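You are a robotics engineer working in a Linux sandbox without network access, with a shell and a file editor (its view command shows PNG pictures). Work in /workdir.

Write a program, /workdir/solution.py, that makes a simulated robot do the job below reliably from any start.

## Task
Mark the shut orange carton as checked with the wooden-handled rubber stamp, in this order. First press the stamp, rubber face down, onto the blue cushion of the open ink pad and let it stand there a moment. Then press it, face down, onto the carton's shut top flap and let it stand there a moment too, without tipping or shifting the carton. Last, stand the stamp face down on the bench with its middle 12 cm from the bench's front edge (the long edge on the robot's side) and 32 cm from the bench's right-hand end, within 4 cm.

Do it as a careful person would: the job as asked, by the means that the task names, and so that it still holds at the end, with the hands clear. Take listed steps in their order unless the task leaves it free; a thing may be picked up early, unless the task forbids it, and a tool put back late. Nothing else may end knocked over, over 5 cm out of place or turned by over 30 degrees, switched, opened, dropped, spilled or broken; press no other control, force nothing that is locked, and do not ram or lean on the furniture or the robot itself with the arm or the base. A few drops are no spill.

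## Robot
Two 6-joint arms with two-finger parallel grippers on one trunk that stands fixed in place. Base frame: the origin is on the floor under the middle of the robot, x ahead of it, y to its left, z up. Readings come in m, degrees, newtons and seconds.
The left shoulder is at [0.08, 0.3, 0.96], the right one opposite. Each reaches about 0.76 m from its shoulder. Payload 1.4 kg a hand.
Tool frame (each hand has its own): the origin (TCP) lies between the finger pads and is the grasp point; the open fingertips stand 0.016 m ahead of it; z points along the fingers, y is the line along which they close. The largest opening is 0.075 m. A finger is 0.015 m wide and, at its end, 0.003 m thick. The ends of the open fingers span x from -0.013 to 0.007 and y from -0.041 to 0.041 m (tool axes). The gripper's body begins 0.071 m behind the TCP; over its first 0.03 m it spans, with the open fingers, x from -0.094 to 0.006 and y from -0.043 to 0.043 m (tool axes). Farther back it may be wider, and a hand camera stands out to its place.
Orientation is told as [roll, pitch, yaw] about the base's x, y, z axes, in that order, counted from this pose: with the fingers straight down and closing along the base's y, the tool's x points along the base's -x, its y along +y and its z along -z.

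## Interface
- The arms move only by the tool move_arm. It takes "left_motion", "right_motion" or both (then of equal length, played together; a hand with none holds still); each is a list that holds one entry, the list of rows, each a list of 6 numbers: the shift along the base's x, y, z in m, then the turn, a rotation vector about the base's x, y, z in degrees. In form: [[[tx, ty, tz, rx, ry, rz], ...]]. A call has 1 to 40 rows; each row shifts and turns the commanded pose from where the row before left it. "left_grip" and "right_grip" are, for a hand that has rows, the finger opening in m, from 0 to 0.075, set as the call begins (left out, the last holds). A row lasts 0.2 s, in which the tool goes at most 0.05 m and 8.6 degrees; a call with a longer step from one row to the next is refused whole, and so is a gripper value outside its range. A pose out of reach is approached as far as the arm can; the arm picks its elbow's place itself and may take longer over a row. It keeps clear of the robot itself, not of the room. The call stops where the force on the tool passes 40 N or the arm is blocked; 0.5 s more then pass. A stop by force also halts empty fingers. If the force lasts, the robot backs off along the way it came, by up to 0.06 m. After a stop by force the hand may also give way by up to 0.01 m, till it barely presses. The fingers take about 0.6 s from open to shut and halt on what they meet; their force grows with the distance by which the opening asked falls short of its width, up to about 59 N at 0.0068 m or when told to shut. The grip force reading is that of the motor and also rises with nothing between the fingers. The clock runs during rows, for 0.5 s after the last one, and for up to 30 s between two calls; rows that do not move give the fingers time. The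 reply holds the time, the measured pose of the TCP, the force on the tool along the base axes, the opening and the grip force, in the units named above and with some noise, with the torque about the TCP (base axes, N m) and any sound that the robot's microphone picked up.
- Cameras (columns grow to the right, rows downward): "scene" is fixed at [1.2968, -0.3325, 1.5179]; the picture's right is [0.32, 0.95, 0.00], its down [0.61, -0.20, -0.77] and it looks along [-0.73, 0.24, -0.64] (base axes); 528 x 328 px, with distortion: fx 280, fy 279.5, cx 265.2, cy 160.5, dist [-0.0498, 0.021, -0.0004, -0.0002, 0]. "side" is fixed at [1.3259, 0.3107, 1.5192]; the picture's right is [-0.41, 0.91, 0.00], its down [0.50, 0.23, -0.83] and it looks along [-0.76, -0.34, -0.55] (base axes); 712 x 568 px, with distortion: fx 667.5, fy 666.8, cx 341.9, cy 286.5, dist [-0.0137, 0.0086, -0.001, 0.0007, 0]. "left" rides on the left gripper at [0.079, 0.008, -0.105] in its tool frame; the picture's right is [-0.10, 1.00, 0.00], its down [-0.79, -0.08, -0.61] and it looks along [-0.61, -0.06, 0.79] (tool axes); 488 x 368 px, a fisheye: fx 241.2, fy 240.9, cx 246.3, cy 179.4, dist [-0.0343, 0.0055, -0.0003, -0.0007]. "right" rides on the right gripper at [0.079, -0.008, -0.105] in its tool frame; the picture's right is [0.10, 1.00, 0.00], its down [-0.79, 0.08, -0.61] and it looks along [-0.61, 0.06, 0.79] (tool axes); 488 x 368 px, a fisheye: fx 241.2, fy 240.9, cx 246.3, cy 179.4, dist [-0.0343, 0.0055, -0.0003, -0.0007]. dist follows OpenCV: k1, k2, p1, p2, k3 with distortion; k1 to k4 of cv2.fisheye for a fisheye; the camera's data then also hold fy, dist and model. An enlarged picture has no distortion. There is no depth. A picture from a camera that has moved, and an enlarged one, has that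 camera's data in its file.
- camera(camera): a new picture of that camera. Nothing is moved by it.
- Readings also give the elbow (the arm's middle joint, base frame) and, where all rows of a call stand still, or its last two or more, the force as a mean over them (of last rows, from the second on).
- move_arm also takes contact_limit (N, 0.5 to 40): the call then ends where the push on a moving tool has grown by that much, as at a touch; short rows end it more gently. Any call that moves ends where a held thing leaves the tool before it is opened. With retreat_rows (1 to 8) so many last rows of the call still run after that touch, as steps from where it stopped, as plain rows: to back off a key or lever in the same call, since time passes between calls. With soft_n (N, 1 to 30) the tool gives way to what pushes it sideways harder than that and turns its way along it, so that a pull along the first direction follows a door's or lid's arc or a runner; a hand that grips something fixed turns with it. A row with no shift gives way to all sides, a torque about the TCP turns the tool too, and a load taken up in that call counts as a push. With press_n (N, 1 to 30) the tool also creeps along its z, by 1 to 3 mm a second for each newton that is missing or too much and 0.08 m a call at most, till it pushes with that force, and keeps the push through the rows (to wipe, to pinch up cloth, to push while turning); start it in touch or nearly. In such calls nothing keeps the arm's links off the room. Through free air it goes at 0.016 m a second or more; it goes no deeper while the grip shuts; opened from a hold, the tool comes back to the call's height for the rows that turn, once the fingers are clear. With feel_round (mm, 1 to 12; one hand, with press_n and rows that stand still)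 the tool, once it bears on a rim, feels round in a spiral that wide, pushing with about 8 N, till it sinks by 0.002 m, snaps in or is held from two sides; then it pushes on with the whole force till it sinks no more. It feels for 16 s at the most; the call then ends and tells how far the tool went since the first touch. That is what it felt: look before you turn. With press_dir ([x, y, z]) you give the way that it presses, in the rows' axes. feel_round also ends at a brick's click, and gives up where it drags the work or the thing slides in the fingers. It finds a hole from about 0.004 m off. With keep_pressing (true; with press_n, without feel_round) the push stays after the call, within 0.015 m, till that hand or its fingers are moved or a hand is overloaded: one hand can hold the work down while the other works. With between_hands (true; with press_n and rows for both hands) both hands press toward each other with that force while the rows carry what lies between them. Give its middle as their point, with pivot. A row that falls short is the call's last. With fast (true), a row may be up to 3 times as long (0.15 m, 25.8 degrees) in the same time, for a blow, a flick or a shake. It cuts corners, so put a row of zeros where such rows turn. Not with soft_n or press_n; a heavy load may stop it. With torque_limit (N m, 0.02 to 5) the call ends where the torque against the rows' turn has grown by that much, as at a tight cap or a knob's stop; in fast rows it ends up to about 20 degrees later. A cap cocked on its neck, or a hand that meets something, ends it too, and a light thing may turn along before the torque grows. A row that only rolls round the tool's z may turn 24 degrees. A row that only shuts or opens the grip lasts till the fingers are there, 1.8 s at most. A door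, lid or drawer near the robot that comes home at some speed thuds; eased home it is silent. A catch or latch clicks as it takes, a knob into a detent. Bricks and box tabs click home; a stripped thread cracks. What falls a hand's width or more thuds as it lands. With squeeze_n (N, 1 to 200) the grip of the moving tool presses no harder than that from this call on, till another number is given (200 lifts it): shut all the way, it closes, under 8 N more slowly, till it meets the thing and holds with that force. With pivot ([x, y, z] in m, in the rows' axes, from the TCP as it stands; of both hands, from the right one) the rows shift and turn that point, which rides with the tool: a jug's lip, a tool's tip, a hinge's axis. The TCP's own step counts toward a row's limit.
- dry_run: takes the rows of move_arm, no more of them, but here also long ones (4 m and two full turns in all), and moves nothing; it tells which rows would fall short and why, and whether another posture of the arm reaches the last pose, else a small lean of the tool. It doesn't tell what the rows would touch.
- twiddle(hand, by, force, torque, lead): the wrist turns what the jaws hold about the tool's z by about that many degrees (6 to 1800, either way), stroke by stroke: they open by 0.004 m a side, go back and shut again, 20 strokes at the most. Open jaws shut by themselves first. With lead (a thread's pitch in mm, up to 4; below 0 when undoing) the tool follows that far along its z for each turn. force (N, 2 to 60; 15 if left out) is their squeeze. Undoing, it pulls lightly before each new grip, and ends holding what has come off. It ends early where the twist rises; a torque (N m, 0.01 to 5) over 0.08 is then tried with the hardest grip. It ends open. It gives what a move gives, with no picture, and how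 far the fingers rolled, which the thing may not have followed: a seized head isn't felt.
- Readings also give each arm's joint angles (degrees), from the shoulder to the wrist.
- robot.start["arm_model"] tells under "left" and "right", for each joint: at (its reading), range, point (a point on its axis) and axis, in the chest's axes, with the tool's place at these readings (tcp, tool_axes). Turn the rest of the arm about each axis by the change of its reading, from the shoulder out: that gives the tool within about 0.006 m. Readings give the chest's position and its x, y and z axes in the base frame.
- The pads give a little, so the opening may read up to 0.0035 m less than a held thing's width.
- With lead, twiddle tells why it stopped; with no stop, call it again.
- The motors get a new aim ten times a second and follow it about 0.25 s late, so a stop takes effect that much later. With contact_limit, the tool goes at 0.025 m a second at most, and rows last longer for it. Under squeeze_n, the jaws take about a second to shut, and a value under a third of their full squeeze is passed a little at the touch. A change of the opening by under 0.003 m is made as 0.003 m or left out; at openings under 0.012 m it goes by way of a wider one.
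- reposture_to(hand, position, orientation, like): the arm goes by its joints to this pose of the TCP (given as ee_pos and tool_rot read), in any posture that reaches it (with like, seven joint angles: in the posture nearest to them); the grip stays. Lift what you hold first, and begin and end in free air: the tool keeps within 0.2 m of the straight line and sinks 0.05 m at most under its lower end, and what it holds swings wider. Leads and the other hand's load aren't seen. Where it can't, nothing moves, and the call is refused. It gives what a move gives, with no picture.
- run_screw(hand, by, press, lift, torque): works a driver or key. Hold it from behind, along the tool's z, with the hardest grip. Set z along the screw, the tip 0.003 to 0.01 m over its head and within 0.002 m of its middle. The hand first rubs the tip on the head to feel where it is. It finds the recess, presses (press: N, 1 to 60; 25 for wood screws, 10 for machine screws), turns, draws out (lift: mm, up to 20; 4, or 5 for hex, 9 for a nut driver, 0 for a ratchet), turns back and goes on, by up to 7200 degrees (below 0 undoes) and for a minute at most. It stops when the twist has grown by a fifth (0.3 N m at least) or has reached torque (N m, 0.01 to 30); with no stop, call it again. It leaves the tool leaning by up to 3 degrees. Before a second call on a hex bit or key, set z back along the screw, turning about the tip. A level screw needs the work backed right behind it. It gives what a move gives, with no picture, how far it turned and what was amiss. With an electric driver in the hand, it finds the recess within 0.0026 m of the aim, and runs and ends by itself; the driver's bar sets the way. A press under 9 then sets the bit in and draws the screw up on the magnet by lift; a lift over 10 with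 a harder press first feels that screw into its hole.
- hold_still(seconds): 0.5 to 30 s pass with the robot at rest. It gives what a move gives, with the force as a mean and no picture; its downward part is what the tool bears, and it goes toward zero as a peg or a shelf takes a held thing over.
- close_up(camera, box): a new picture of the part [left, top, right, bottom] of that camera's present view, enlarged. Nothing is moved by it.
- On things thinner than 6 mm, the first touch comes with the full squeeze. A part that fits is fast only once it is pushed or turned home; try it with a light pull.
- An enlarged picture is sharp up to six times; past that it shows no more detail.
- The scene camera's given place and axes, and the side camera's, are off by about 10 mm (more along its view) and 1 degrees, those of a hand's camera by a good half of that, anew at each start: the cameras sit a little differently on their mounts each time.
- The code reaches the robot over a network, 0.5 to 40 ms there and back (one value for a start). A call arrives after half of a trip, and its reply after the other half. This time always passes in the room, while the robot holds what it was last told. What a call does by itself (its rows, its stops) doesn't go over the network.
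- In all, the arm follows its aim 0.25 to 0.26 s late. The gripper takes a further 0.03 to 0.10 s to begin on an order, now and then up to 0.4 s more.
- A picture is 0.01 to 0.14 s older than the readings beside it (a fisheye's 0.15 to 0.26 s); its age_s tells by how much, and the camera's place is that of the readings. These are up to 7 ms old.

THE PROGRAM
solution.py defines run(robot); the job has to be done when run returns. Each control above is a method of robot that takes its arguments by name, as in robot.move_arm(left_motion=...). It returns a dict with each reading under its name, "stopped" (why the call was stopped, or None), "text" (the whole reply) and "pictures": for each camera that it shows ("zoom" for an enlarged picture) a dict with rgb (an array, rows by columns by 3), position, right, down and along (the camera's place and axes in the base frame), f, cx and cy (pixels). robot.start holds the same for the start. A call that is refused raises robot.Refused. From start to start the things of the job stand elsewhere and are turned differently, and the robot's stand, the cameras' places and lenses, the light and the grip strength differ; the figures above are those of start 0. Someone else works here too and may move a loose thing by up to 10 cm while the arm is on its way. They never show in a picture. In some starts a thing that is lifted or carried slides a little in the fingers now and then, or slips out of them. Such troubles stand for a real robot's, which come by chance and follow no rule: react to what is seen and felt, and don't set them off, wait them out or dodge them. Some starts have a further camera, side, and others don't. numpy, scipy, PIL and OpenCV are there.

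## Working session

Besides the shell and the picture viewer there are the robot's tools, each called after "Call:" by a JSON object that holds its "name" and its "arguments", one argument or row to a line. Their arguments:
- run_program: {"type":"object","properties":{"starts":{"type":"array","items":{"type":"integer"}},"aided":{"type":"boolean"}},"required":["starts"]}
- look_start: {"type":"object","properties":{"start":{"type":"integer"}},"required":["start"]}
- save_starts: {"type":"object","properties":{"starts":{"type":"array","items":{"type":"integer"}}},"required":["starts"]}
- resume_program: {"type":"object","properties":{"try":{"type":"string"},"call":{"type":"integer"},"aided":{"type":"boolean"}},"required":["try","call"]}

Start 0 reads:
time_s: 0.0
left_ee_pos: [0.3968, 0.2996, 0.8863]
left_tool_rot: [0.4, 0.1, -0.6]
left_force: [-1.1, 0.2, -0.1]
left_moment: [0.01, -0.01, 0.02]
left_gripper_width: 0.075
left_gripper_force: 0.1
left_joint angles: [0.3, 26.7, 0.0, 93.0, 60.4, 90.4, -0.3]
left_elbow: [0.1989, 0.2989, 1.196]
right_ee_pos: [0.3982, -0.2996, 0.8855]
right_tool_rot: [-0.3, -0.4, 0.6]
right_force: [-0.2, -0.3, -0.1]
right_moment: [-0.01, -0.01, 0.04]
right_gripper_width: 0.075
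right_gripper_force: 0.0
right_joint angles: [0.3, 26.6, 0.0, 93.2, 59.8, 90.3, -0.3]
right_elbow: [0.1981, -0.299, 1.1959]
chest position: [0.0, 0.0001, 0.9601]
chest axes: [[1.0, 0.0, 0.0], [0.0, 1.0, 0.0], [0.0, 0.0, 1.0]]
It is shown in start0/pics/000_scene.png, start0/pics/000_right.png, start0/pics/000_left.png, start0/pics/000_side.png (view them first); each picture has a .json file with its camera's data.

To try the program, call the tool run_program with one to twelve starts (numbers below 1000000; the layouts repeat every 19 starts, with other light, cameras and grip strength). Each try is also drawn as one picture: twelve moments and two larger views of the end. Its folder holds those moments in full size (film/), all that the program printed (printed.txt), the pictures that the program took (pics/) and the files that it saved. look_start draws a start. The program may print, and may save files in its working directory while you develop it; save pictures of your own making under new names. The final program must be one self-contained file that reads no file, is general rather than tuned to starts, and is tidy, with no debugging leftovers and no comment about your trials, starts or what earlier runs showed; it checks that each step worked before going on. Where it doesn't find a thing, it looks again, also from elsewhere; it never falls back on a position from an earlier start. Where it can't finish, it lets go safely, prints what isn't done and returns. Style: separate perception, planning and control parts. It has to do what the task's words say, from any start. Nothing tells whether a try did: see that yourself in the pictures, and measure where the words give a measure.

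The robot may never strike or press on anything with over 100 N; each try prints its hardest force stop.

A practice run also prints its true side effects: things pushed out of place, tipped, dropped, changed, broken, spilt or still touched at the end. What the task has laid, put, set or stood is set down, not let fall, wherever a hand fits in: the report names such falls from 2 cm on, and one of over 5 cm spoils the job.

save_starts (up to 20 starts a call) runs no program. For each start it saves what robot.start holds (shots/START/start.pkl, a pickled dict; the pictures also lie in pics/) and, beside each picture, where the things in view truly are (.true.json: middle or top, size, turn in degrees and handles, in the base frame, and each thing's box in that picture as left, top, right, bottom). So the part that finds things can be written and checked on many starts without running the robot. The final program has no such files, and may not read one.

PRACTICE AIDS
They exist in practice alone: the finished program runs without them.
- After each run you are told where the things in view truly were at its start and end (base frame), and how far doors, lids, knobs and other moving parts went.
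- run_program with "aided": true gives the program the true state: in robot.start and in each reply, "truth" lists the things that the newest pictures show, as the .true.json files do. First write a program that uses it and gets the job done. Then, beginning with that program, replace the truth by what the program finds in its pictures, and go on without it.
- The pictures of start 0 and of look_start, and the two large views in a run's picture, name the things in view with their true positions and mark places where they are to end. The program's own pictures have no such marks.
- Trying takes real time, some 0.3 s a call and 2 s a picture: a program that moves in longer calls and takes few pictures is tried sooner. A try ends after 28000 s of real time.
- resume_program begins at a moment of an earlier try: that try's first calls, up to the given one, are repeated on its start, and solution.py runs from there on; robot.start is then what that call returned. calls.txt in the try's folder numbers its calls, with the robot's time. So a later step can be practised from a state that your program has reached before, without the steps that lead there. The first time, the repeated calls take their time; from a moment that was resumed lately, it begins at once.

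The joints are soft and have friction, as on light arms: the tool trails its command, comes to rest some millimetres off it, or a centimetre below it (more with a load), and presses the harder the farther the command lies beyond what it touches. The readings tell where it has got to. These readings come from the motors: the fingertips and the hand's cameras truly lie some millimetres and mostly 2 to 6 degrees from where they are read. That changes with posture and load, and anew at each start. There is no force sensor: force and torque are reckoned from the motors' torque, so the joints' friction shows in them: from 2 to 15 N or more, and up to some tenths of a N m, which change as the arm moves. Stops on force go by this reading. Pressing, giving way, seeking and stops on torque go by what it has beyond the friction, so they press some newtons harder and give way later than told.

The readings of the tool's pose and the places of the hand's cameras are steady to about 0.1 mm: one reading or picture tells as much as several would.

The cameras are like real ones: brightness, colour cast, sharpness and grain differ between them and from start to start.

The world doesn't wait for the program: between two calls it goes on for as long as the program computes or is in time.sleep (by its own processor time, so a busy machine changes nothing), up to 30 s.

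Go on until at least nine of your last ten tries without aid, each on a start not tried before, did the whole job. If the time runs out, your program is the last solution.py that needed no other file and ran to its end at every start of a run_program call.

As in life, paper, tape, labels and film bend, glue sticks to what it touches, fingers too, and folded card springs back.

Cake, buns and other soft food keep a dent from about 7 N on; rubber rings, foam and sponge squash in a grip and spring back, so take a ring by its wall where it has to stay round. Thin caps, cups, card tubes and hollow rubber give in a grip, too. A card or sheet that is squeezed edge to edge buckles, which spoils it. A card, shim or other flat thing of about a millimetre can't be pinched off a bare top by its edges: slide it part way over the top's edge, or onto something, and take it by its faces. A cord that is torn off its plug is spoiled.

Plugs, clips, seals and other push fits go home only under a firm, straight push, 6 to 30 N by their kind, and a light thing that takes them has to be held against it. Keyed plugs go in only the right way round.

```bash
cd /workdir; ls -laR . | head -50; for f in start0/pics/*.json; do echo $f; cat $f; echo; done; nproc; python3 -c "import cv2, numpy, scipy; print(cv2.__version__, numpy.__version__, scipy.__version__)"; python3 --version; pip list 2>/dev/null
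```

```text
.:
total 16
drwxr-xr-x  4 agent agent 4096 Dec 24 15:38 .
drwxr-xr-x 22 root  root  4096 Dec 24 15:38 ..
drwxr-xr-x  2 agent agent 4096 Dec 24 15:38 pics
drwxr-xr-x  3 agent agent 4096 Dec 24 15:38 start0

./pics:
total 8
drwxr-xr-x 2 agent agent 4096 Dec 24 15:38 .
drwxr-xr-x 4 agent agent 4096 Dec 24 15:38 ..

./start0:
total 12
drwxr-xr-x 3 agent agent 4096 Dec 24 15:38 .
drwxr-xr-x 4 agent agent 4096 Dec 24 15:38 ..
drwxr-xr-x 2 agent agent 4096 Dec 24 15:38 pics

./start0/pics:
total 1184
drwxr-xr-x 2 agent agent   4096 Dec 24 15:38 .
drwxr-xr-x 3 agent agent   4096 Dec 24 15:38 ..
-rw-r--r-- 1 agent agent    277 Jan  1  1970 000_left.json
-rw-r--r-- 1 agent agent 235323 Jan  1  1970 000_left.png
-rw-r--r-- 1 agent agent    277 Jan  1  1970 000_right.json
-rw-r--r-- 1 agent agent 228305 Jan  1  1970 000_right.png
-rw-r--r-- 1 agent agent    276 Jan  1  1970 000_scene.json
-rw-r--r-- 1 agent agent 252018 Jan  1  1970 000_scene.png
-rw-r--r-- 1 agent agent    273 Jan  1  1970 000_side.json
-rw-r--r-- 1 agent agent 463141 Jan  1  1970 000_side.png
start0/pics/000_left.json
{"position": [0.3175, 0.3089, 0.9904], "right": [0.1063, 0.9943, 0.0083], "down": [0.7871, -0.0892, 0.6104], "along": [0.6077, -0.0583, -0.7921], "f": 241.2, "cx": 246.3, "cy": 179.4, "fy": 240.9, "dist": [-0.0343, 0.0055, -0.0003, -0.0007], "model": "fisheye", "age_s": 0.247}
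start0/pics/000_right.json
{"position": [0.3185, -0.3073, 0.9896], "right": [-0.1087, 0.994, -0.0051], "down": [0.7822, 0.0887, 0.6167], "along": [0.6135, 0.0631, -0.7872], "f": 241.2, "cx": 246.3, "cy": 179.4, "fy": 240.9, "dist": [-0.0343, 0.0055, -0.0003, -0.0007], "model": "fisheye", "age_s": 0.165}
start0/pics/000_scene.json
{"position": [1.2968, -0.3325, 1.5179], "right": [0.315, 0.9491, 0.0], "down": [0.6109, -0.2028, -0.7653], "along": [-0.7263, 0.2411, -0.6437], "f": 280.0, "cx": 265.2, "cy": 160.5, "fy": 279.5, "dist": [-0.0498, 0.021, -0.0004, -0.0002, 0], "model": "radial", "age_s": 0.044}
start0/pics/000_side.json
{"position": [1.3259, 0.3107, 1.5192], "right": [-0.4113, 0.9115, 0.0], "down": [0.5032, 0.2271, -0.8338], "along": [-0.76, -0.343, -0.5521], "f": 667.5, "cx": 341.9, "cy": 286.5, "fy": 666.8, "dist": [-0.0137, 0.0086, -0.001, 0.0007, 0], "model": "radial", "age_s": 0.044}
2
4.12.0 2.3.5 1.16.1
Python 3.13.15
```

View /workdir/start0/pics/000_scene.png

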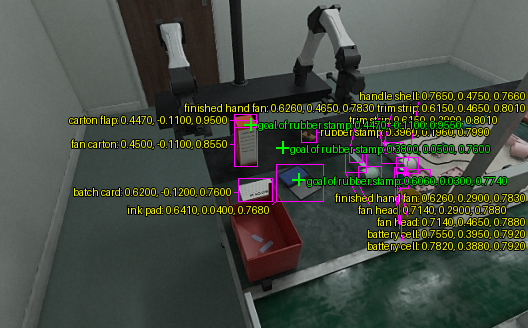

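View /workdir/start0/pics/000_side.png

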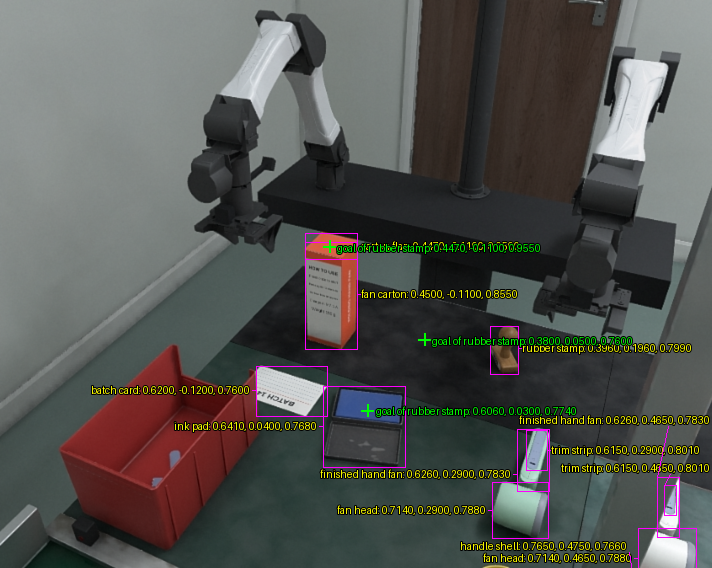

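View /workdir/start0/pics/000_left.png

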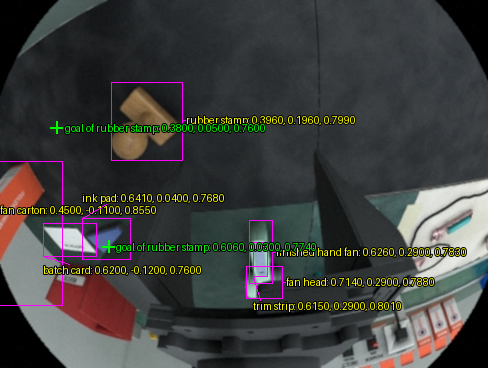

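View /workdir/start0/pics/000_right.png

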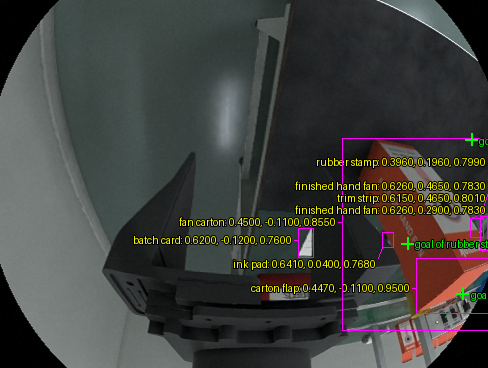

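Call:
{"name": "save_starts", "arguments": {
  "starts": [0,1,2,3,4,5,6,7,8,9,10,11,12,13,14,15,16,17,18,19]
}}

```text
shots/0: start.pkl, pics/000_scene.true.json, pics/000_right.true.json, pics/000_left.true.json, pics/000_side.true.json
shots/1: start.pkl, pics/000_scene.true.json, pics/000_right.true.json, pics/000_left.true.json, pics/000_side.true.json
shots/2: start.pkl, pics/000_scene.true.json, pics/000_right.true.json, pics/000_left.true.json, pics/000_side.true.json
shots/3: start.pkl, pics/000_scene.true.json, pics/000_right.true.json, pics/000_left.true.json, pics/000_side.true.json
shots/4: start.pkl, pics/000_scene.true.json, pics/000_right.true.json, pics/000_left.true.json, pics/000_side.true.json
shots/5: start.pkl, pics/000_scene.true.json, pics/000_right.true.json, pics/000_left.true.json, pics/000_side.true.json
shots/6: start.pkl, pics/000_scene.true.json, pics/000_right.true.json, pics/000_left.true.json, pics/000_side.true.json
shots/7: start.pkl, pics/000_scene.true.json, pics/000_right.true.json, pics/000_left.true.json, pics/000_side.true.json
shots/8: start.pkl, pics/000_scene.true.json, pics/000_right.true.json, pics/000_left.true.json, pics/000_side.true.json
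shots/9: start.pkl, pics/000_scene.true.json, pics/000_right.true.json, pics/000_left.true.json, pics/000_side.true.json
shots/10: start.pkl, pics/000_scene.true.json, pics/000_right.true.json, pics/000_left.true.json, pics/000_side.true.json
shots/11: start.pkl, pics/000_scene.true.json, pics/000_right.true.json, pics/000_left.true.json, pics/000_side.true.json
shots/12: start.pkl, pics/000_scene.true.json, pics/000_right.true.json, pics/000_left.true.json, pics/000_side.true.json
shots/13: start.pkl, pics/000_scene.true.json, pics/000_right.true.json, pics/000_left.true.json, pics/000_side.true.json
shots/14: start.pkl, pics/000_scene.true.json, pics/000_right.true.json, pics/000_left.true.json, pics/000_side.true.json
shots/15: start.pkl, pics/000_scene.true.json, pics/000_right.true.json, pics/000_left.true.json, pics/000_side.true.json
shots/16: start.pkl, pics/000_scene.true.json, pics/000_right.true.json, pics/000_left.true.json, pics/000_side.true.json
shots/17: start.pkl, pics/000_scene.true.json, pics/000_right.true.json, pics/000_left.true.json, pics/000_side.true.json
shots/18: start.pkl, pics/000_scene.true.json, pics/000_right.true.json, pics/000_left.true.json, pics/000_side.true.json
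shots/19: start.pkl, pics/000_scene.true.json, pics/000_right.true.json, pics/000_left.true.json, pics/000_side.true.json
```

```bash
cd /workdir; ls -R shots/0; cat shots/0/pics/000_scene.true.json; python3 -c "
import pickle
d=pickle.load(open('shots/0/start.pkl','rb'))
for k,v in d.items():
    if k=='pictures':
        for c,p in v.items(): print(c,{a:(b if a!='rgb' else b.shape) for a,b in p.items()})
    else: print(k,repr(v))
"
```

```text
shots/0:
pics
start.pkl

shots/0/pics:
000_left.json
000_left.png
000_left.true.json
000_right.json
000_right.png
000_right.true.json
000_scene.json
000_scene.png
000_scene.true.json
000_side.json
000_side.png
000_side.true.json
{"time_s": 0.0, "things": [{"name": "rubber stamp", "centre": [0.396, 0.196, 0.799], "size": [0.062, 0.032, 0.078], "yaw": 32.0, "tilt": 0, "foot_top_z": [0.76, 0.838], "handles": [[0.396, 0.196, 0.821]], "box": [301, 124, 316, 142]}, {"name": "ink pad", "top": [0.606, 0.03, 0.774], "size": [0.096, 0.058], "yaw": -74.0}, {"name": "carton flap", "centre": [0.447, -0.11, 0.95], "moves": "turns", "axis": [0.0, 1.0, 0.0], "pivot": [0.482, -0.11, 0.95], "now": -0.0, "shut_open": [0.0, 150.0], "box": [234, 114, 256, 127]}, {"name": "packing bench", "top": [0.61, 0.05, 0.76], "size": [0.6, 0.66], "yaw": -90.0}, {"name": "fan carton", "centre": [0.45, -0.11, 0.855], "size": [0.068, 0.064, 0.19], "yaw": -90.0, "tilt": 0, "foot_top_z": [0.76, 0.95], "box": [234, 120, 257, 166]}, {"name": "trim strip", "centre": [0.615, 0.29, 0.801], "size": [0.085, 0.014, 0.002], "yaw": 0.0, "tilt": 3, "foot_top_z": [0.798, 0.805], "box": [349, 150, 362, 162]}, {"name": "finished hand fan", "centre": [0.626, 0.29, 0.783], "size": [0.113, 0.024, 0.04], "yaw": 0.0, "tilt": 3, "foot_top_z": [0.76, 0.806], "box": [345, 149, 366, 172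]}, {"name": "trim strip", "centre": [0.615, 0.465, 0.801], "size": [0.085, 0.014, 0.002], "yaw": 0.0, "tilt": 3, "foot_top_z": [0.798, 0.805], "box": [384, 142, 399, 153]}, {"name": "finished hand fan", "centre": [0.626, 0.465, 0.783], "size": [0.113, 0.024, 0.04], "yaw": 0.0, "tilt": 3, "foot_top_z": [0.76, 0.806], "box": [381, 142, 403, 163]}, {"name": "batch card", "centre": [0.62, -0.12, 0.76], "size": [0.127, 0.076, 0.0], "yaw": -90.0, "tilt": 0, "foot_top_z": [0.76, 0.76], "box": [238, 178, 272, 201]}, {"name": "fan head", "centre": [0.714, 0.29, 0.788], "handles": [[0.715, 0.29, 0.788]], "moves": "turns", "axis": [0.06, 0.0, -1.0], "pivot": [0.674, 0.29, 0.786], "now": 0.0, "shut_open": [0.0, 80.0], "box": [358, 166, 381, 184]}, {"name": "ink pad", "centre": [0.641, 0.04, 0.768], "size": [0.11, 0.144, 0.016], "yaw": -74.0, "tilt": 0, "foot_top_z": [0.76, 0.776], "box": [276, 164, 323, 201]}, {"name": "fan head", "centre": [0.714, 0.465, 0.788], "handles": [[0.715, 0.465, 0.788]], "moves": "turns", "axis": [0.06, 0.0, -1.0], "pivot": [0.674, 0.465, 0.786], "now": 0.0, "shut_open": [0.0, 80.0], "box": [396, 157, 418, 173]}, {"name": "battery cell", "centre": [0.755, 0.395, 0.792], "size": [0.018, 0.018, 0.065], "yaw": -90.0, "tilt": 0, "foot_top_z": [0.76, 0.825], "box": [394, 167, 404, 183]}, {"name": "battery cell", "centre": [0.782, 0.388, 0.792], "size": [0.018, 0.018, 0.065], "yaw": -90.0, "tilt": 0, "foot_top_z": [0.76, 0.825], "box": [397, 172, 408, 188]}, {"name": "handle shell", "centre": [0.765, 0.475, 0.766], "size": [0.119, 0.04, 0.012], "yaw": -86.0, "tilt": 0, "foot_top_z": [0.76, 0.772], "box": [406, 169, 430, 184]}]}stopped None
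text 'time_s: 0.0\nleft_ee_pos: [0.3968, 0.2996, 0.8863]\nleft_tool_rot: [0.4, 0.1, -0.6]\nleft_force: [-1.1, 0.2, -0.1]\nleft_moment: [0.01, -0.01, 0.02]\nleft_gripper_width: 0.075\nleft_gripper_force: 0.1\nleft_joint angles: [0.3, 26.7, 0.0, 93.0, 60.4, 90.4, -0.3]\nleft_elbow: [0.1989, 0.2989, 1.196]\nright_ee_pos: [0.3982, -0.2996, 0.8855]\nright_tool_rot: [-0.3, -0.4, 0.6]\nright_force: [-0.2, -0.3, -0.1]\nright_moment: [-0.01, -0.01, 0.04]\nright_gripper_width: 0.075\nright_gripper_force: 0.0\nright_joint angles: [0.3, 26.6, 0.0, 93.2, 59.8, 90.3, -0.3]\nright_elbow: [0.1981, -0.299, 1.1959]\nchest position: [0.0, 0.0001, 0.9601]\nchest axes: [[1.0, 0.0, 0.0], [0.0, 1.0, 0.0], [0.0, 0.0, 1.0]]'
time_s 0.0
left_ee_pos [0.3968, 0.2996, 0.8863]
left_tool_rot [0.4, 0.1, -0.6]
left_force [-1.1, 0.2, -0.1]
left_moment [0.01, -0.01, 0.02]
left_gripper_width 0.075
left_gripper_force 0.1
left_joint angles [0.3, 26.7, 0.0, 93.0, 60.4, 90.4, -0.3]
left_elbow [0.1989, 0.2989, 1.196]
right_ee_pos [0.3982, -0.2996, 0.8855]
right_tool_rot [-0.3, -0.4, 0.6]
right_force [-0.2, -0.3, -0.1]
right_moment [-0.01, -0.01, 0.04]
right_gripper_width 0.075
right_gripper_force 0.0
right_joint angles [0.3, 26.6, 0.0, 93.2, 59.8, 90.3, -0.3]
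right_elbow [0.1981, -0.299, 1.1959]
chest position [0.0, 0.0001, 0.9601]
chest axes [[1.0, 0.0, 0.0], [0.0, 1.0, 0.0], [0.0, 0.0, 1.0]]
scene {'position': array([ 1.2968, -0.3325,  1.5179]), 'right': array([0.315 , 0.9491, 0.    ]), 'down': array([ 0.6109, -0.2028, -0.7653]), 'along': array([-0.7263,  0.2411, -0.6437]), 'f': 280.0, 'cx': 265.2, 'cy': 160.5, 'fy': 279.5, 'dist': array([-0.0498,  0.021 , -0.0004, -0.0002,  0.    ]), 'model': 'radial', 'age_s': 0.044, 'rgb': (328, 528, 3)}
right {'position': array([ 0.3185, -0.3073,  0.9896]), 'right': array([-0.1087,  0.994 , -0.0051]), 'down': array([0.7822, 0.0887, 0.6167]), 'along': array([ 0.6135,  0.0631, -0.7872]), 'f': 241.2, 'cx': 246.3, 'cy': 179.4, 'fy': 240.9, 'dist': array([-0.0343,  0.0055, -0.0003, -0.0007]), 'model': 'fisheye', 'age_s': 0.165, 'rgb': (368, 488, 3)}
left {'position': array([0.3175, 0.3089, 0.9904]), 'right': array([0.1063, 0.9943, 0.0083]), 'down': array([ 0.7871, -0.0892,  0.6104]), 'along': array([ 0.6077, -0.0583, -0.7921]), 'f': 241.2, 'cx': 246.3, 'cy': 179.4, 'fy': 240.9, 'dist': array([-0.0343,  0.0055, -0.0003, -0.0007]), 'model': 'fisheye', 'age_s': 0.247, 'rgb': (368, 488, 3)}
side {'position': array([1.3259, 0.3107, 1.5192]), 'right': array([-0.4113,  0.9115,  0.    ]), 'down': array([ 0.5032,  0.2271, -0.8338]), 'along': array([-0.76  , -0.343 , -0.5521]), 'f': 667.5, 'cx': 341.9, 'cy': 286.5, 'fy': 666.8, 'dist': array([-0.0137,  0.0086, -0.001 ,  0.0007,  0.    ]), 'model': 'radial', 'age_s': 0.044, 'rgb': (568, 712, 3)}
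arm_model {'left': {'at': [0.3, 26.68, 0.0, 93.02, 60.38, 90.44, -0.28], 'range': [[-148.0, 173.0], [-88.0, 118.0], [0.0, 0.0], [2.0, 175.0], [-88.0, 88.0], [2.0, 178.0], [-118.0, 118.0]], 'point': [[0.06, 0.3, -0.0409], [0.08, 0.2999, 0.0], [0.08, 0.2999, 0.0], [0.1985, 0.2993, 0.2359], [0.4411, 0.298, 0.1666], [0.4805, 0.2978, 0.0925], [0.4409, 0.2983, 0.0573]], 'axis': [[0.0, 0.0, -1.0], [0.0052, 1.0, 0.0], [0.0, 0.0, 0.0], [0.0052, 1.0, 0.0], [0.0052, 1.0, 0.0], [1.0, -0.0052, -0.0015], [0.0015, -0.0076, 1.0]], 'slides': [False, False, False, False, False, False, False], 'tcp': [0.3967, 0.2997, -0.0736], 'tool_axes': [[-1.0, 0.01, 0.0016], [0.01, 0.9999, 0.0076], [-0.0015, 0.0076, -1.0]]}, 'right': {'at': [0.27, 26.61, 0.0, 93.25, 59.78, 90.29, -0.34], 'range': [[-148.0, 173.0], [-88.0, 118.0], [0.0, 0.0], [2.0, 175.0], [-88.0, 88.0], [2.0, 178.0], [-118.0, 118.0]], 'point': [[0.06, -0.3, -0.0409], [0.08, -0.2999, 0.0], [0.08, -0.2999, 0.0], [0.1982, -0.2993, 0.236], [0.4406, -0.2982, 0.1661], [0.4805, -0.298, 0.0924], [0.4413, -0.2984, 0.0568]], 'axis': [[0.0, 0.0, 1.0], [-0.0047, 1.0, 0.0], [0.0, 0.0, 0.0], [-0.0047, 1.0, 0.0], [-0.0047, 1.0, 0.0], [-1.0, -0.0047, -0.0063], [0.0063, -0.005, -1.0]], 'slides': [False, False, False, False, False, False, False], 'tcp': [0.3981, -0.2995, -0.0745], 'tool_axes': [[-0.9999, -0.0106, -0.0063], [-0.0106, 0.9999, -0.0051], [0.0063, -0.005, -1.0]]}}
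```

```bash
cd /workdir; cat > tab.py <<'E'
import json,glob,pickle,sys,os
for s in sorted(int(x) for x in os.listdir('shots')):
    T={}
    for f in glob.glob(f'shots/{s}/pics/*.true.json'):
        for t in json.load(open(f))['things']:
            T[(t['name'],'top' in t)]=t
    d=pickle.load(open(f'shots/{s}/start.pkl','rb'))
    print('==',s,list(d['pictures']),d['chest position'],d['left_ee_pos'],d['right_ee_pos'], d['pictures']['scene']['position'],d['pictures']['scene']['f'],d['pictures']['scene']['rgb'].shape)
    for k in [('rubber stamp',False),('ink pad',True),('ink pad',False),('fan carton',False),('carton flap',False),('packing bench',True)]:
        t=T.get(k)
        if t: print('   ',k[0],t.get('centre',t.get('top')),t.get('size'),t.get('yaw'),t.get('handles',''),t.get('pivot',''))
        else: print('   ',k,None)
    print('    others',sorted(set(k[0] for k in T)))
E
python3 tab.py
```

```text
== 0 ['scene', 'right', 'left', 'side'] [0.0, 0.0001, 0.9601] [0.3968, 0.2996, 0.8863] [0.3982, -0.2996, 0.8855] [ 1.2968 -0.3325  1.5179] 280.0 (328, 528, 3)
    rubber stamp [0.396, 0.196, 0.799] [0.062, 0.032, 0.078] 32.0 [[0.396, 0.196, 0.821]] 
    ink pad [0.606, 0.03, 0.774] [0.096, 0.058] -74.0  
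    ink pad [0.641, 0.04, 0.768] [0.11, 0.144, 0.016] -74.0  
    fan carton [0.45, -0.11, 0.855] [0.068, 0.064, 0.19] -90.0  
    carton flap [0.447, -0.11, 0.95] None None  [0.482, -0.11, 0.95]
    packing bench [0.61, 0.05, 0.76] [0.6, 0.66] -90.0  
    others ['batch card', 'battery cell', 'carton flap', 'fan carton', 'fan head', 'finished hand fan', 'handle shell', 'ink pad', 'packing bench', 'rubber stamp', 'trim strip']
== 1 ['scene', 'right', 'left', 'side'] [-0.0, -0.0, 0.96] [0.3927, 0.3029, 0.8892] [0.398, -0.3024, 0.8843] [ 1.3271 -0.3971  1.5419] 278.3 (328, 528, 3)
    rubber stamp [0.543, 0.223, 0.799] [0.062, 0.032, 0.078] -178.0 [[0.543, 0.223, 0.821]] 
    ink pad [0.647, 0.022, 0.774] [0.096, 0.058] -151.0  
    ink pad [0.664, -0.01, 0.768] [0.11, 0.144, 0.016] -151.0  
    fan carton [0.5, -0.16, 0.855] [0.068, 0.064, 0.19] -90.0  
    carton flap [0.497, -0.16, 0.95] None None  [0.532, -0.16, 0.95]
    packing bench [0.66, 0.0, 0.76] [0.6, 0.66] -90.0  
    others ['batch card', 'battery cell', 'carton flap', 'fan carton', 'fan head', 'fan impeller', 'finished hand fan', 'ink pad', 'packing bench', 'rubber stamp', 'trim strip']
== 2 ['scene', 'right', 'left', 'side'] [0.0002, -0.0001, 0.9601] [0.3984, 0.2983, 0.8863] [0.3039, -0.3005, 0.8848] [ 1.4673 -0.1292  1.4842] 310.3 (328, 528, 3)
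    rubber stamp [0.449, 0.188, 0.799] [0.062, 0.032, 0.078] 124.0 [[0.449, 0.188, 0.821]] 
    ink pad [0.668, 0.036, 0.774] [0.096, 0.058] 131.0  
    ink pad [0.641, 0.012, 0.768] [0.11, 0.144, 0.016] 131.0  
    fan carton [0.5, -0.21, 0.855] [0.068, 0.064, 0.19] -90.0  
    carton flap [0.497, -0.21, 0.95] None None  [0.532, -0.21, 0.95]
    packing bench [0.66, -0.05, 0.76] [0.6, 0.66] -90.0  
    others ['batch card', 'battery cell', 'carton flap', 'fan carton', 'fan head', 'fan impeller', 'finished hand fan', 'handle shell', 'ink pad', 'packing bench', 'rubber stamp', 'trim strip']
== 3 ['scene', 'right', 'left', 'side'] [0.0, -0.0002, 0.9599] [0.3975, 0.3028, 0.8861] [0.3975, -0.3035, 0.8845] [ 0.1929 -0.5602  1.7207] 424.0 (328, 528, 3)
    rubber stamp [0.587, 0.186, 0.799] [0.062, 0.032, 0.078] -79.0 [[0.587, 0.186, 0.821]] 
    ink pad [0.511, 0.006, 0.774] [0.096, 0.058] -7.0  
    ink pad [0.516, 0.042, 0.768] [0.11, 0.144, 0.016] -7.0  
    fan carton [0.45, -0.11, 0.855] [0.068, 0.064, 0.19] -90.0  
    carton flap [0.447, -0.11, 0.95] None None  [0.482, -0.11, 0.95]
    packing bench [0.61, 0.05, 0.76] [0.6, 0.66] -90.0  
    others ['batch card', 'battery cell', 'carton flap', 'fan carton', 'fan head', 'finished hand fan', 'handle shell', 'ink pad', 'packing bench', 'rubber stamp', 'trim strip']
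== 4 ['scene', 'right', 'left', 'side'] [0.0, -0.0, 0.96] [0.3964, 0.3019, 0.8859] [0.3975, -0.3005, 0.8842] [ 2.0614 -0.0208  1.8493] 424.0 (328, 528, 3)
    rubber stamp [0.329, 0.178, 0.799] [0.062, 0.032, 0.078] -144.0 [[0.329, 0.178, 0.821]] 
    ink pad [0.7, -0.049, 0.774] [0.096, 0.058] 15.0  
    ('ink pad', False) None
    fan carton [0.45, -0.16, 0.855] [0.068, 0.064, 0.19] -90.0  
    carton flap [0.447, -0.16, 0.95] None None  [0.482, -0.16, 0.95]
    packing bench [0.61, 0.0, 0.76] [0.6, 0.66] -90.0  
    others ['batch card', 'battery cell', 'carton flap', 'fan carton', 'fan head', 'fan impeller', 'finished hand fan', 'handle shell', 'ink pad', 'packing bench', 'rubber stamp', 'trim strip']
== 5 ['scene', 'right', 'left', 'side'] [-0.0001, -0.0002, 0.9601] [0.3972, 0.2994, 0.8859] [0.3939, -0.3008, 0.885] [0.3276 0.5455 1.8006] 344.9 (328, 528, 3)
    rubber stamp [0.535, 0.061, 0.799] [0.062, 0.032, 0.078] 110.0 [[0.535, 0.061, 0.821]] 
    ink pad [0.719, -0.038, 0.774] [0.096, 0.058] 73.0  
    ink pad [0.684, -0.028, 0.768] [0.11, 0.144, 0.016] 73.0  
    fan carton [0.5, -0.16, 0.855] [0.068, 0.064, 0.19] -90.0  
    carton flap [0.497, -0.16, 0.95] None None  [0.532, -0.16, 0.95]
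    packing bench [0.66, 0.0, 0.76] [0.6, 0.66] -90.0  
    others ['batch card', 'battery cell', 'carton flap', 'fan carton', 'fan head', 'fan impeller', 'finished hand fan', 'ink pad', 'packing bench', 'rubber stamp', 'trim strip']
== 6 ['scene', 'right', 'left', 'side'] [-0.0001, 0.0, 0.96] [0.3982, 0.3029, 0.8847] [0.3991, -0.3008, 0.8842] [ 0.3891 -0.574   1.7478] 424.0 (328, 528, 3)
    rubber stamp [0.555, 0.186, 0.799] [0.062, 0.032, 0.078] 39.0 [[0.555, 0.186, 0.821]] 
    ink pad [0.76, 0.111, 0.774] [0.096, 0.058] 46.0  
    ink pad [0.734, 0.136, 0.768] [0.11, 0.144, 0.016] 46.0  
    fan carton [0.55, -0.11, 0.855] [0.068, 0.064, 0.19] -90.0  
    carton flap [0.547, -0.11, 0.95] None None  [0.582, -0.11, 0.95]
    packing bench [0.71, 0.05, 0.76] [0.6, 0.66] -90.0  
    others ['batch card', 'carton flap', 'fan carton', 'fan head', 'fan impeller', 'finished hand fan', 'ink pad', 'packing bench', 'rubber stamp', 'trim strip']
== 7 ['scene', 'right', 'left', 'side'] [-0.0001, -0.0001, 0.9599] [0.3946, 0.3029, 0.8882] [0.3968, -0.3006, 0.8847] [1.4316 0.2429 1.4766] 372.1 (328, 528, 3)
    rubber stamp [0.485, 0.216, 0.799] [0.062, 0.032, 0.078] -101.0 [[0.485, 0.216, 0.821]] 
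    ink pad [0.625, 0.012, 0.774] [0.096, 0.058] 172.0  
    ink pad [0.62, -0.024, 0.768] [0.11, 0.144, 0.016] 172.0  
    fan carton [0.5, -0.16, 0.855] [0.068, 0.064, 0.19] -90.0  
    carton flap [0.497, -0.16, 0.95] None None  [0.532, -0.16, 0.95]
    packing bench [0.66, 0.0, 0.76] [0.6, 0.66] -90.0  
    others ['batch card', 'battery cell', 'carton flap', 'fan carton', 'fan head', 'fan impeller', 'finished hand fan', 'ink pad', 'packing bench', 'rubber stamp', 'trim strip']
== 8 ['scene', 'right', 'left', 'side'] [0.0001, 0.0002, 0.9599] [0.394, 0.3004, 0.8899] [0.3066, -0.2999, 0.8844] [0.563  0.6273 1.7794] 379.0 (328, 528, 3)
    rubber stamp [0.42, 0.024, 0.799] [0.062, 0.032, 0.078] 30.0 [[0.42, 0.024, 0.821]] 
    ink pad [0.576, 0.123, 0.774] [0.096, 0.058] 178.0  
    ink pad [0.575, 0.087, 0.768] [0.11, 0.144, 0.016] 178.0  
    fan carton [0.45, -0.21, 0.855] [0.068, 0.064, 0.19] -90.0  
    carton flap [0.447, -0.21, 0.95] None None  [0.482, -0.21, 0.95]
    packing bench [0.61, -0.05, 0.76] [0.6, 0.66] -90.0  
    others ['batch card', 'battery cell', 'carton flap', 'fan carton', 'fan head', 'fan impeller', 'finished hand fan', 'ink pad', 'packing bench', 'rubber stamp', 'trim strip']
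== 9 ['scene', 'right', 'left', 'side'] [-0.0001, 0.0001, 0.9599] [0.3942, 0.3033, 0.8916] [0.3971, -0.301, 0.8846] [ 0.3583 -0.686   1.6857] 424.0 (328, 528, 3)
    rubber stamp [0.466, 0.218, 0.799] [0.062, 0.032, 0.078] 43.0 [[0.466, 0.218, 0.821]] 
    ink pad [0.642, 0.034, 0.774] [0.096, 0.058] -121.0  
    ink pad [0.673, 0.015, 0.768] [0.11, 0.144, 0.016] -121.0  
    fan carton [0.55, -0.16, 0.855] [0.068, 0.064, 0.19] -90.0  
    carton flap [0.547, -0.16, 0.95] None None  [0.582, -0.16, 0.95]
    packing bench [0.71, 0.0, 0.76] [0.6, 0.66] -90.0  
    others ['batch card', 'carton flap', 'fan carton', 'fan head', 'fan impeller', 'finished hand fan', 'ink pad', 'packing bench', 'rubber stamp', 'trim strip']
== 10 ['scene', 'right', 'left', 'side'] [0.0002, -0.0002, 0.9601] [0.398, 0.3009, 0.8851] [0.3968, -0.2971, 0.884] [1.6574 0.2129 1.7217] 424.0 (328, 528, 3)
    rubber stamp [0.487, 0.192, 0.799] [0.062, 0.032, 0.078] 16.0 [[0.487, 0.192, 0.821]] 
    ink pad [0.546, -0.019, 0.774] [0.096, 0.058] -68.0  
    ink pad [0.58, -0.006, 0.768] [0.11, 0.144, 0.016] -68.0  
    fan carton [0.45, -0.16, 0.855] [0.068, 0.064, 0.19] -90.0  
    carton flap [0.447, -0.16, 0.95] None None  [0.482, -0.16, 0.95]
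    packing bench [0.61, 0.0, 0.76] [0.6, 0.66] -90.0  
    others ['batch card', 'battery cell', 'carton flap', 'fan carton', 'fan head', 'fan impeller', 'finished hand fan', 'ink pad', 'packing bench', 'rubber stamp', 'trim strip']
== 11 ['scene', 'right', 'left', 'side'] [-0.0001, -0.0, 0.96] [0.3978, 0.3001, 0.8856] [0.3967, -0.3015, 0.8846] [1.5105 0.0106 1.5111] 331.4 (328, 528, 3)
    rubber stamp [0.523, -0.013, 0.799] [0.062, 0.032, 0.078] -71.0 [[0.523, -0.013, 0.821]] 
    ink pad [0.71, -0.063, 0.774] [0.096, 0.058] -26.0  
    ink pad [0.726, -0.03, 0.768] [0.11, 0.144, 0.016] -26.0  
    fan carton [0.55, -0.21, 0.855] [0.068, 0.064, 0.19] -90.0  
    carton flap [0.547, -0.21, 0.95] None None  [0.582, -0.21, 0.95]
    packing bench [0.71, -0.05, 0.76] [0.6, 0.66] -90.0  
    others ['batch card', 'carton flap', 'fan carton', 'fan head', 'fan impeller', 'finished hand fan', 'ink pad', 'packing bench', 'rubber stamp', 'trim strip']
== 12 ['scene', 'right', 'left', 'side'] [-0.0001, -0.0001, 0.96] [0.3993, 0.303, 0.8855] [0.3977, -0.3005, 0.8843] [ 0.1767 -0.669   2.083 ] 424.0 (328, 528, 3)
    rubber stamp [0.515, 0.198, 0.799] [0.062, 0.032, 0.078] -45.0 [[0.515, 0.198, 0.821]] 
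    ink pad [0.638, -0.035, 0.774] [0.096, 0.058] -86.0  
    ink pad [0.674, -0.033, 0.768] [0.11, 0.144, 0.016] -86.0  
    fan carton [0.55, -0.16, 0.855] [0.068, 0.064, 0.19] -90.0  
    carton flap [0.547, -0.16, 0.95] None None  [0.582, -0.16, 0.95]
    packing bench [0.71, 0.0, 0.76] [0.6, 0.66] -90.0  
    others ['batch card', 'carton flap', 'fan carton', 'fan head', 'fan impeller', 'finished hand fan', 'ink pad', 'packing bench', 'rubber stamp', 'trim strip']
== 13 ['scene', 'right', 'left', 'side'] [-0.0001, 0.0, 0.9602] [0.3982, 0.3017, 0.8863] [0.3979, -0.3008, 0.8851] [ 0.1743 -0.4923  1.7709] 424.0 (328, 528, 3)
    rubber stamp [0.516, 0.205, 0.799] [0.062, 0.032, 0.078] -13.0 [[0.516, 0.205, 0.821]] 
    ink pad [0.67, 0.066, 0.774] [0.096, 0.058] 8.0  
    ink pad [0.665, 0.102, 0.768] [0.11, 0.144, 0.016] 8.0  
    fan carton [0.5, -0.16, 0.855] [0.068, 0.064, 0.19] -90.0  
    carton flap [0.497, -0.16, 0.95] None None  [0.532, -0.16, 0.95]
    packing bench [0.66, 0.0, 0.76] [0.6, 0.66] -90.0  
    others ['batch card', 'battery cell', 'carton flap', 'fan carton', 'fan head', 'fan impeller', 'finished hand fan', 'ink pad', 'packing bench', 'rubber stamp', 'trim strip']
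== 14 ['scene', 'right', 'left', 'side'] [0.0001, 0.0001, 0.9601] [0.3975, 0.3026, 0.8855] [0.3972, -0.3025, 0.8844] [ 0.3534 -0.5938  1.774 ] 424.0 (328, 528, 3)
    rubber stamp [0.465, 0.075, 0.799] [0.062, 0.032, 0.078] -113.0 [[0.465, 0.075, 0.821]] 
    ink pad [0.665, 0.006, 0.774] [0.096, 0.058] -57.0  
    ink pad [0.695, 0.026, 0.768] [0.11, 0.144, 0.016] -57.0  
    fan carton [0.5, -0.16, 0.855] [0.068, 0.064, 0.19] -90.0  
    carton flap [0.497, -0.16, 0.95] None None  [0.532, -0.16, 0.95]
    packing bench [0.66, 0.0, 0.76] [0.6, 0.66] -90.0  
    others ['batch card', 'battery cell', 'carton flap', 'fan carton', 'fan head', 'fan impeller', 'finished hand fan', 'ink pad', 'packing bench', 'rubber stamp', 'trim strip']
== 15 ['scene', 'right', 'left', 'side'] [0.0001, 0.0, 0.9601] [0.3968, 0.2997, 0.8868] [0.3991, -0.2999, 0.8857] [ 1.0454 -0.4669  1.7587] 281.0 (328, 528, 3)
    rubber stamp [0.495, 0.258, 0.799] [0.062, 0.032, 0.078] -128.0 [[0.495, 0.258, 0.821]] 
    ink pad [0.542, 0.018, 0.774] [0.096, 0.058] -157.0  
    ink pad [0.556, -0.015, 0.768] [0.11, 0.144, 0.016] -157.0  
    fan carton [0.5, -0.16, 0.855] [0.068, 0.064, 0.19] -90.0  
    carton flap [0.497, -0.16, 0.95] None None  [0.532, -0.16, 0.95]
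    packing bench [0.66, 0.0, 0.76] [0.6, 0.66] -90.0  
    others ['batch card', 'battery cell', 'carton flap', 'fan carton', 'fan head', 'fan impeller', 'finished hand fan', 'ink pad', 'packing bench', 'rubber stamp', 'trim strip']
== 16 ['scene', 'right', 'left', 'side'] [0.0001, 0.0, 0.96] [0.3968, 0.2971, 0.8858] [0.3991, -0.3009, 0.8852] [ 1.2528 -0.0672  1.6954] 292.9 (328, 528, 3)
    rubber stamp [0.513, 0.177, 0.799] [0.062, 0.032, 0.078] -32.0 [[0.513, 0.177, 0.821]] 
    ink pad [0.516, 0.088, 0.774] [0.096, 0.058] -172.0  
    ink pad [0.521, 0.052, 0.768] [0.11, 0.144, 0.016] -172.0  
    fan carton [0.45, -0.16, 0.855] [0.068, 0.064, 0.19] -90.0  
    carton flap [0.447, -0.16, 0.95] None None  [0.482, -0.16, 0.95]
    packing bench [0.61, 0.0, 0.76] [0.6, 0.66] -90.0  
    others ['batch card', 'battery cell', 'carton flap', 'fan button', 'fan carton', 'fan head', 'finished hand fan', 'ink pad', 'packing bench', 'rubber stamp', 'trim strip']
== 17 ['scene', 'right', 'left', 'side'] [-0.0, -0.0, 0.96] [0.3971, 0.2998, 0.8844] [0.3969, -0.3019, 0.8843] [ 0.9894 -0.5425  1.7099] 289.3 (328, 528, 3)
    rubber stamp [0.612, 0.191, 0.799] [0.062, 0.032, 0.078] -164.0 [[0.612, 0.191, 0.821]] 
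    ink pad [0.592, 0.045, 0.774] [0.096, 0.058] -145.0  
    ink pad [0.613, 0.015, 0.768] [0.11, 0.144, 0.016] -145.0  
    fan carton [0.45, -0.16, 0.855] [0.068, 0.064, 0.19] -90.0  
    carton flap [0.447, -0.16, 0.95] None None  [0.482, -0.16, 0.95]
    packing bench [0.61, 0.0, 0.76] [0.6, 0.66] -90.0  
    others ['batch card', 'battery cell', 'carton flap', 'fan button', 'fan carton', 'fan head', 'finished hand fan', 'ink pad', 'packing bench', 'rubber stamp', 'trim strip']
== 18 ['scene', 'right', 'left', 'side'] [-0.0, 0.0001, 0.96] [0.3981, 0.3002, 0.8851] [0.3974, -0.3014, 0.8844] [ 1.0728 -0.3903  1.7508] 275.5 (328, 528, 3)
    rubber stamp [0.595, 0.178, 0.799] [0.062, 0.032, 0.078] 75.0 [[0.595, 0.178, 0.821]] 
    ink pad [0.628, -0.027, 0.774] [0.096, 0.058] 89.0  
    ink pad [0.592, -0.026, 0.768] [0.11, 0.144, 0.016] 89.0  
    fan carton [0.45, -0.16, 0.855] [0.068, 0.064, 0.19] -90.0  
    carton flap [0.447, -0.16, 0.95] None None  [0.482, -0.16, 0.95]
    packing bench [0.61, 0.0, 0.76] [0.6, 0.66] -90.0  
    others ['batch card', 'battery cell', 'carton flap', 'fan button', 'fan carton', 'fan head', 'finished hand fan', 'ink pad', 'packing bench', 'rubber stamp', 'trim strip']
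== 19 ['scene', 'right', 'left', 'side'] [0.0001, -0.0001, 0.9598] [0.3965, 0.297, 0.8853] [0.3974, -0.3029, 0.8843] [ 0.1991 -0.4893  1.7757] 424.0 (328, 528, 3)
    rubber stamp [0.396, 0.196, 0.799] [0.062, 0.032, 0.078] 32.0 [[0.396, 0.196, 0.821]] 
    ink pad [0.606, 0.03, 0.774] [0.096, 0.058] -74.0  
    ink pad [0.641, 0.04, 0.768] [0.11, 0.144, 0.016] -74.0  
    fan carton [0.45, -0.11, 0.855] [0.068, 0.064, 0.19] -90.0  
    carton flap [0.447, -0.11, 0.95] None None  [0.482, -0.11, 0.95]
    packing bench [0.61, 0.05, 0.76] [0.6, 0.66] -90.0  
    others ['batch card', 'battery cell', 'carton flap', 'fan carton', 'fan head', 'finished hand fan', 'handle shell', 'ink pad', 'packing bench', 'rubber stamp', 'trim strip']
```

```bash
cd /workdir; cat > mont.py <<'E'
import pickle,sys,numpy as np,cv2
cam=sys.argv[1]; ss=[int(x) for x in sys.argv[3:]]
ims=[]
for s in ss:
    d=pickle.load(open(f'shots/{s}/start.pkl','rb'))
    if cam not in d['pictures']: continue
    im=d['pictures'][cam]['rgb'][:,:,::-1].copy()
    im=cv2.resize(im,(528,int(528*im.shape[0]/im.shape[1])))
    cv2.putText(im,str(s),(5,20),0,0.7,(0,255,255),2); ims.append(im)
h=max(i.shape[0] for i in ims)
ims=[np.pad(i,((0,h-i.shape[0]),(0,0),(0,0))) for i in ims]
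while len(ims)%3: ims.append(ims[0]*0)
cv2.imwrite(sys.argv[2],np.vstack([np.hstack(ims[i:i+3]) for i in range(0,len(ims),3)]))
E
mkdir -p v; python3 mont.py scene v/sc1.png 0 1 2 3 4 5 6 7 8 9 10 11;  python3 mont.py scene v/sc2.png 12 13 14 15 16 17 18 19
```

```text
(no output)
```

View /workdir/v/sc1.png

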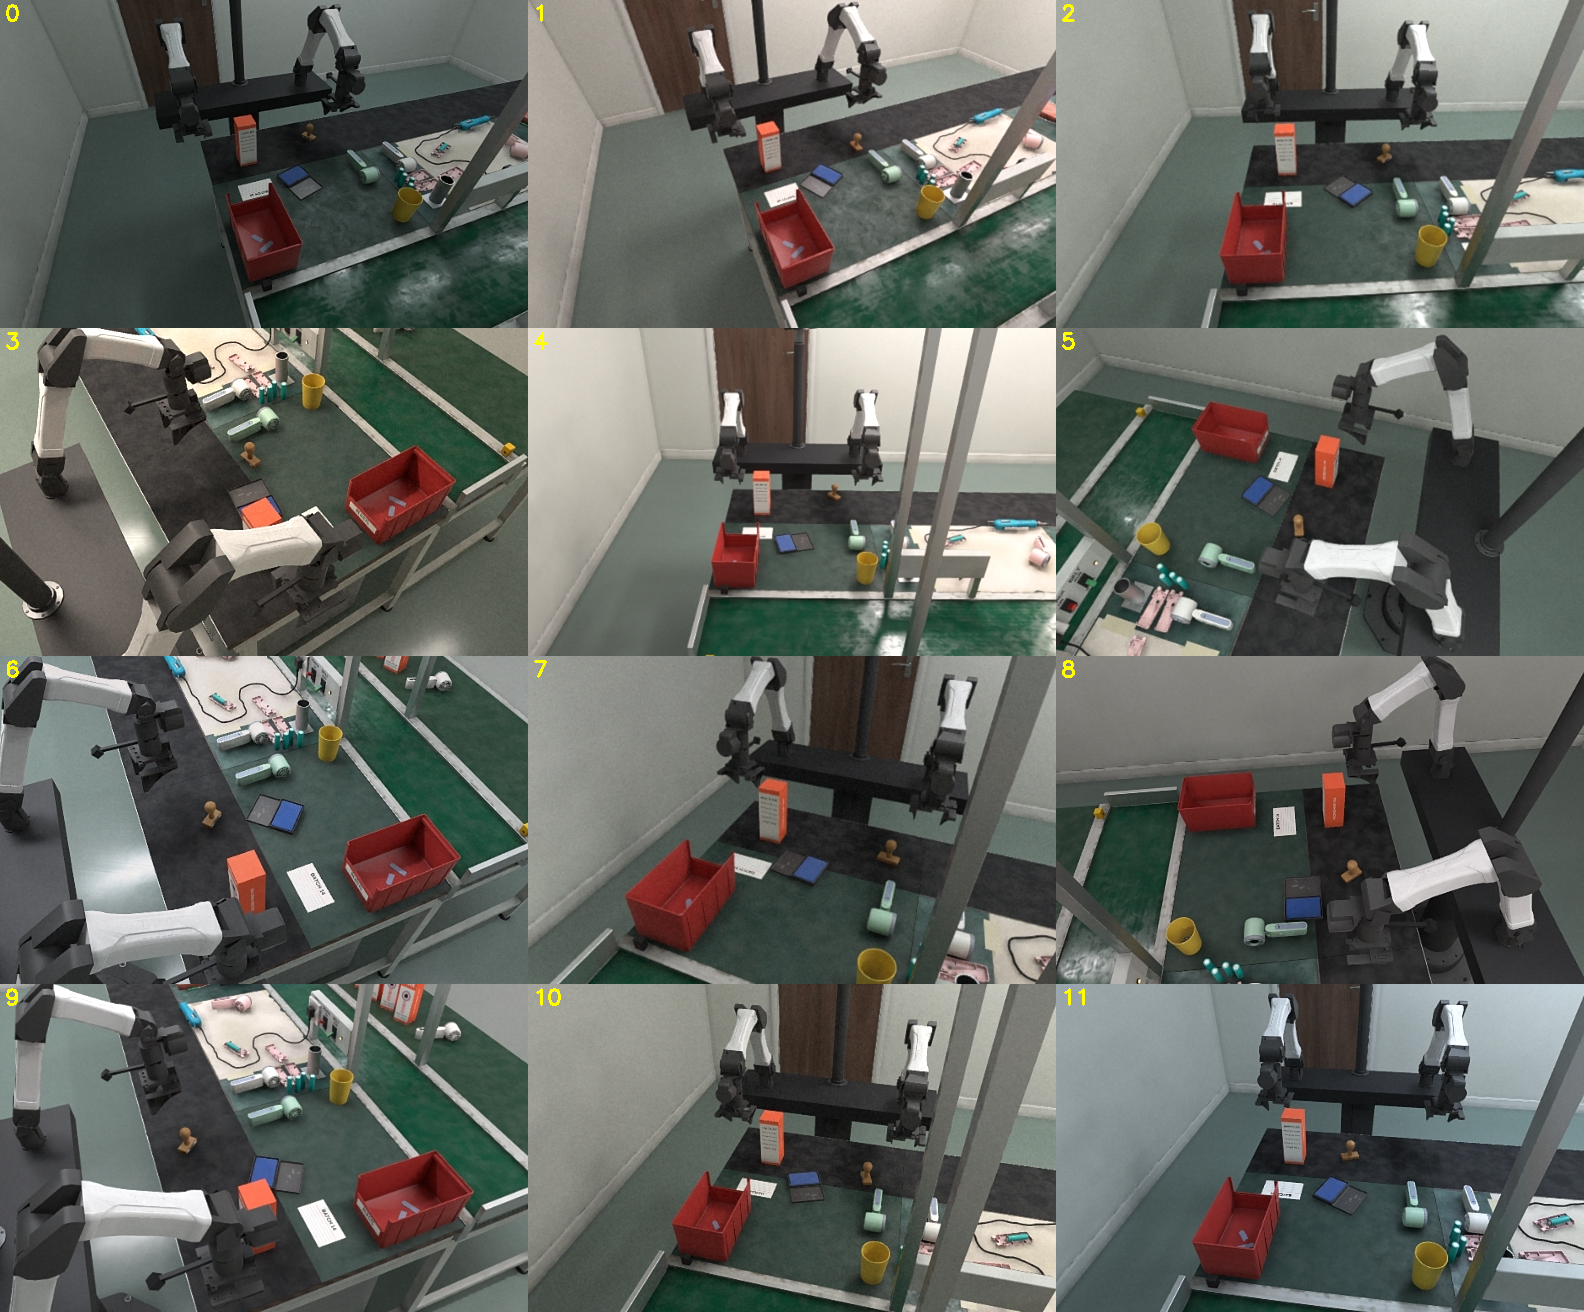

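```bash
cd /workdir; python3 mont.py side v/sd1.png 0 1 2 3 4 5 6 7 8; python3 mont.py left v/l1.png 0 1 2 3 4 5 6 7 8;python3 mont.py right v/r1.png 0 1 2 3 4 5 6 7 8
```

```text
(no output)
```

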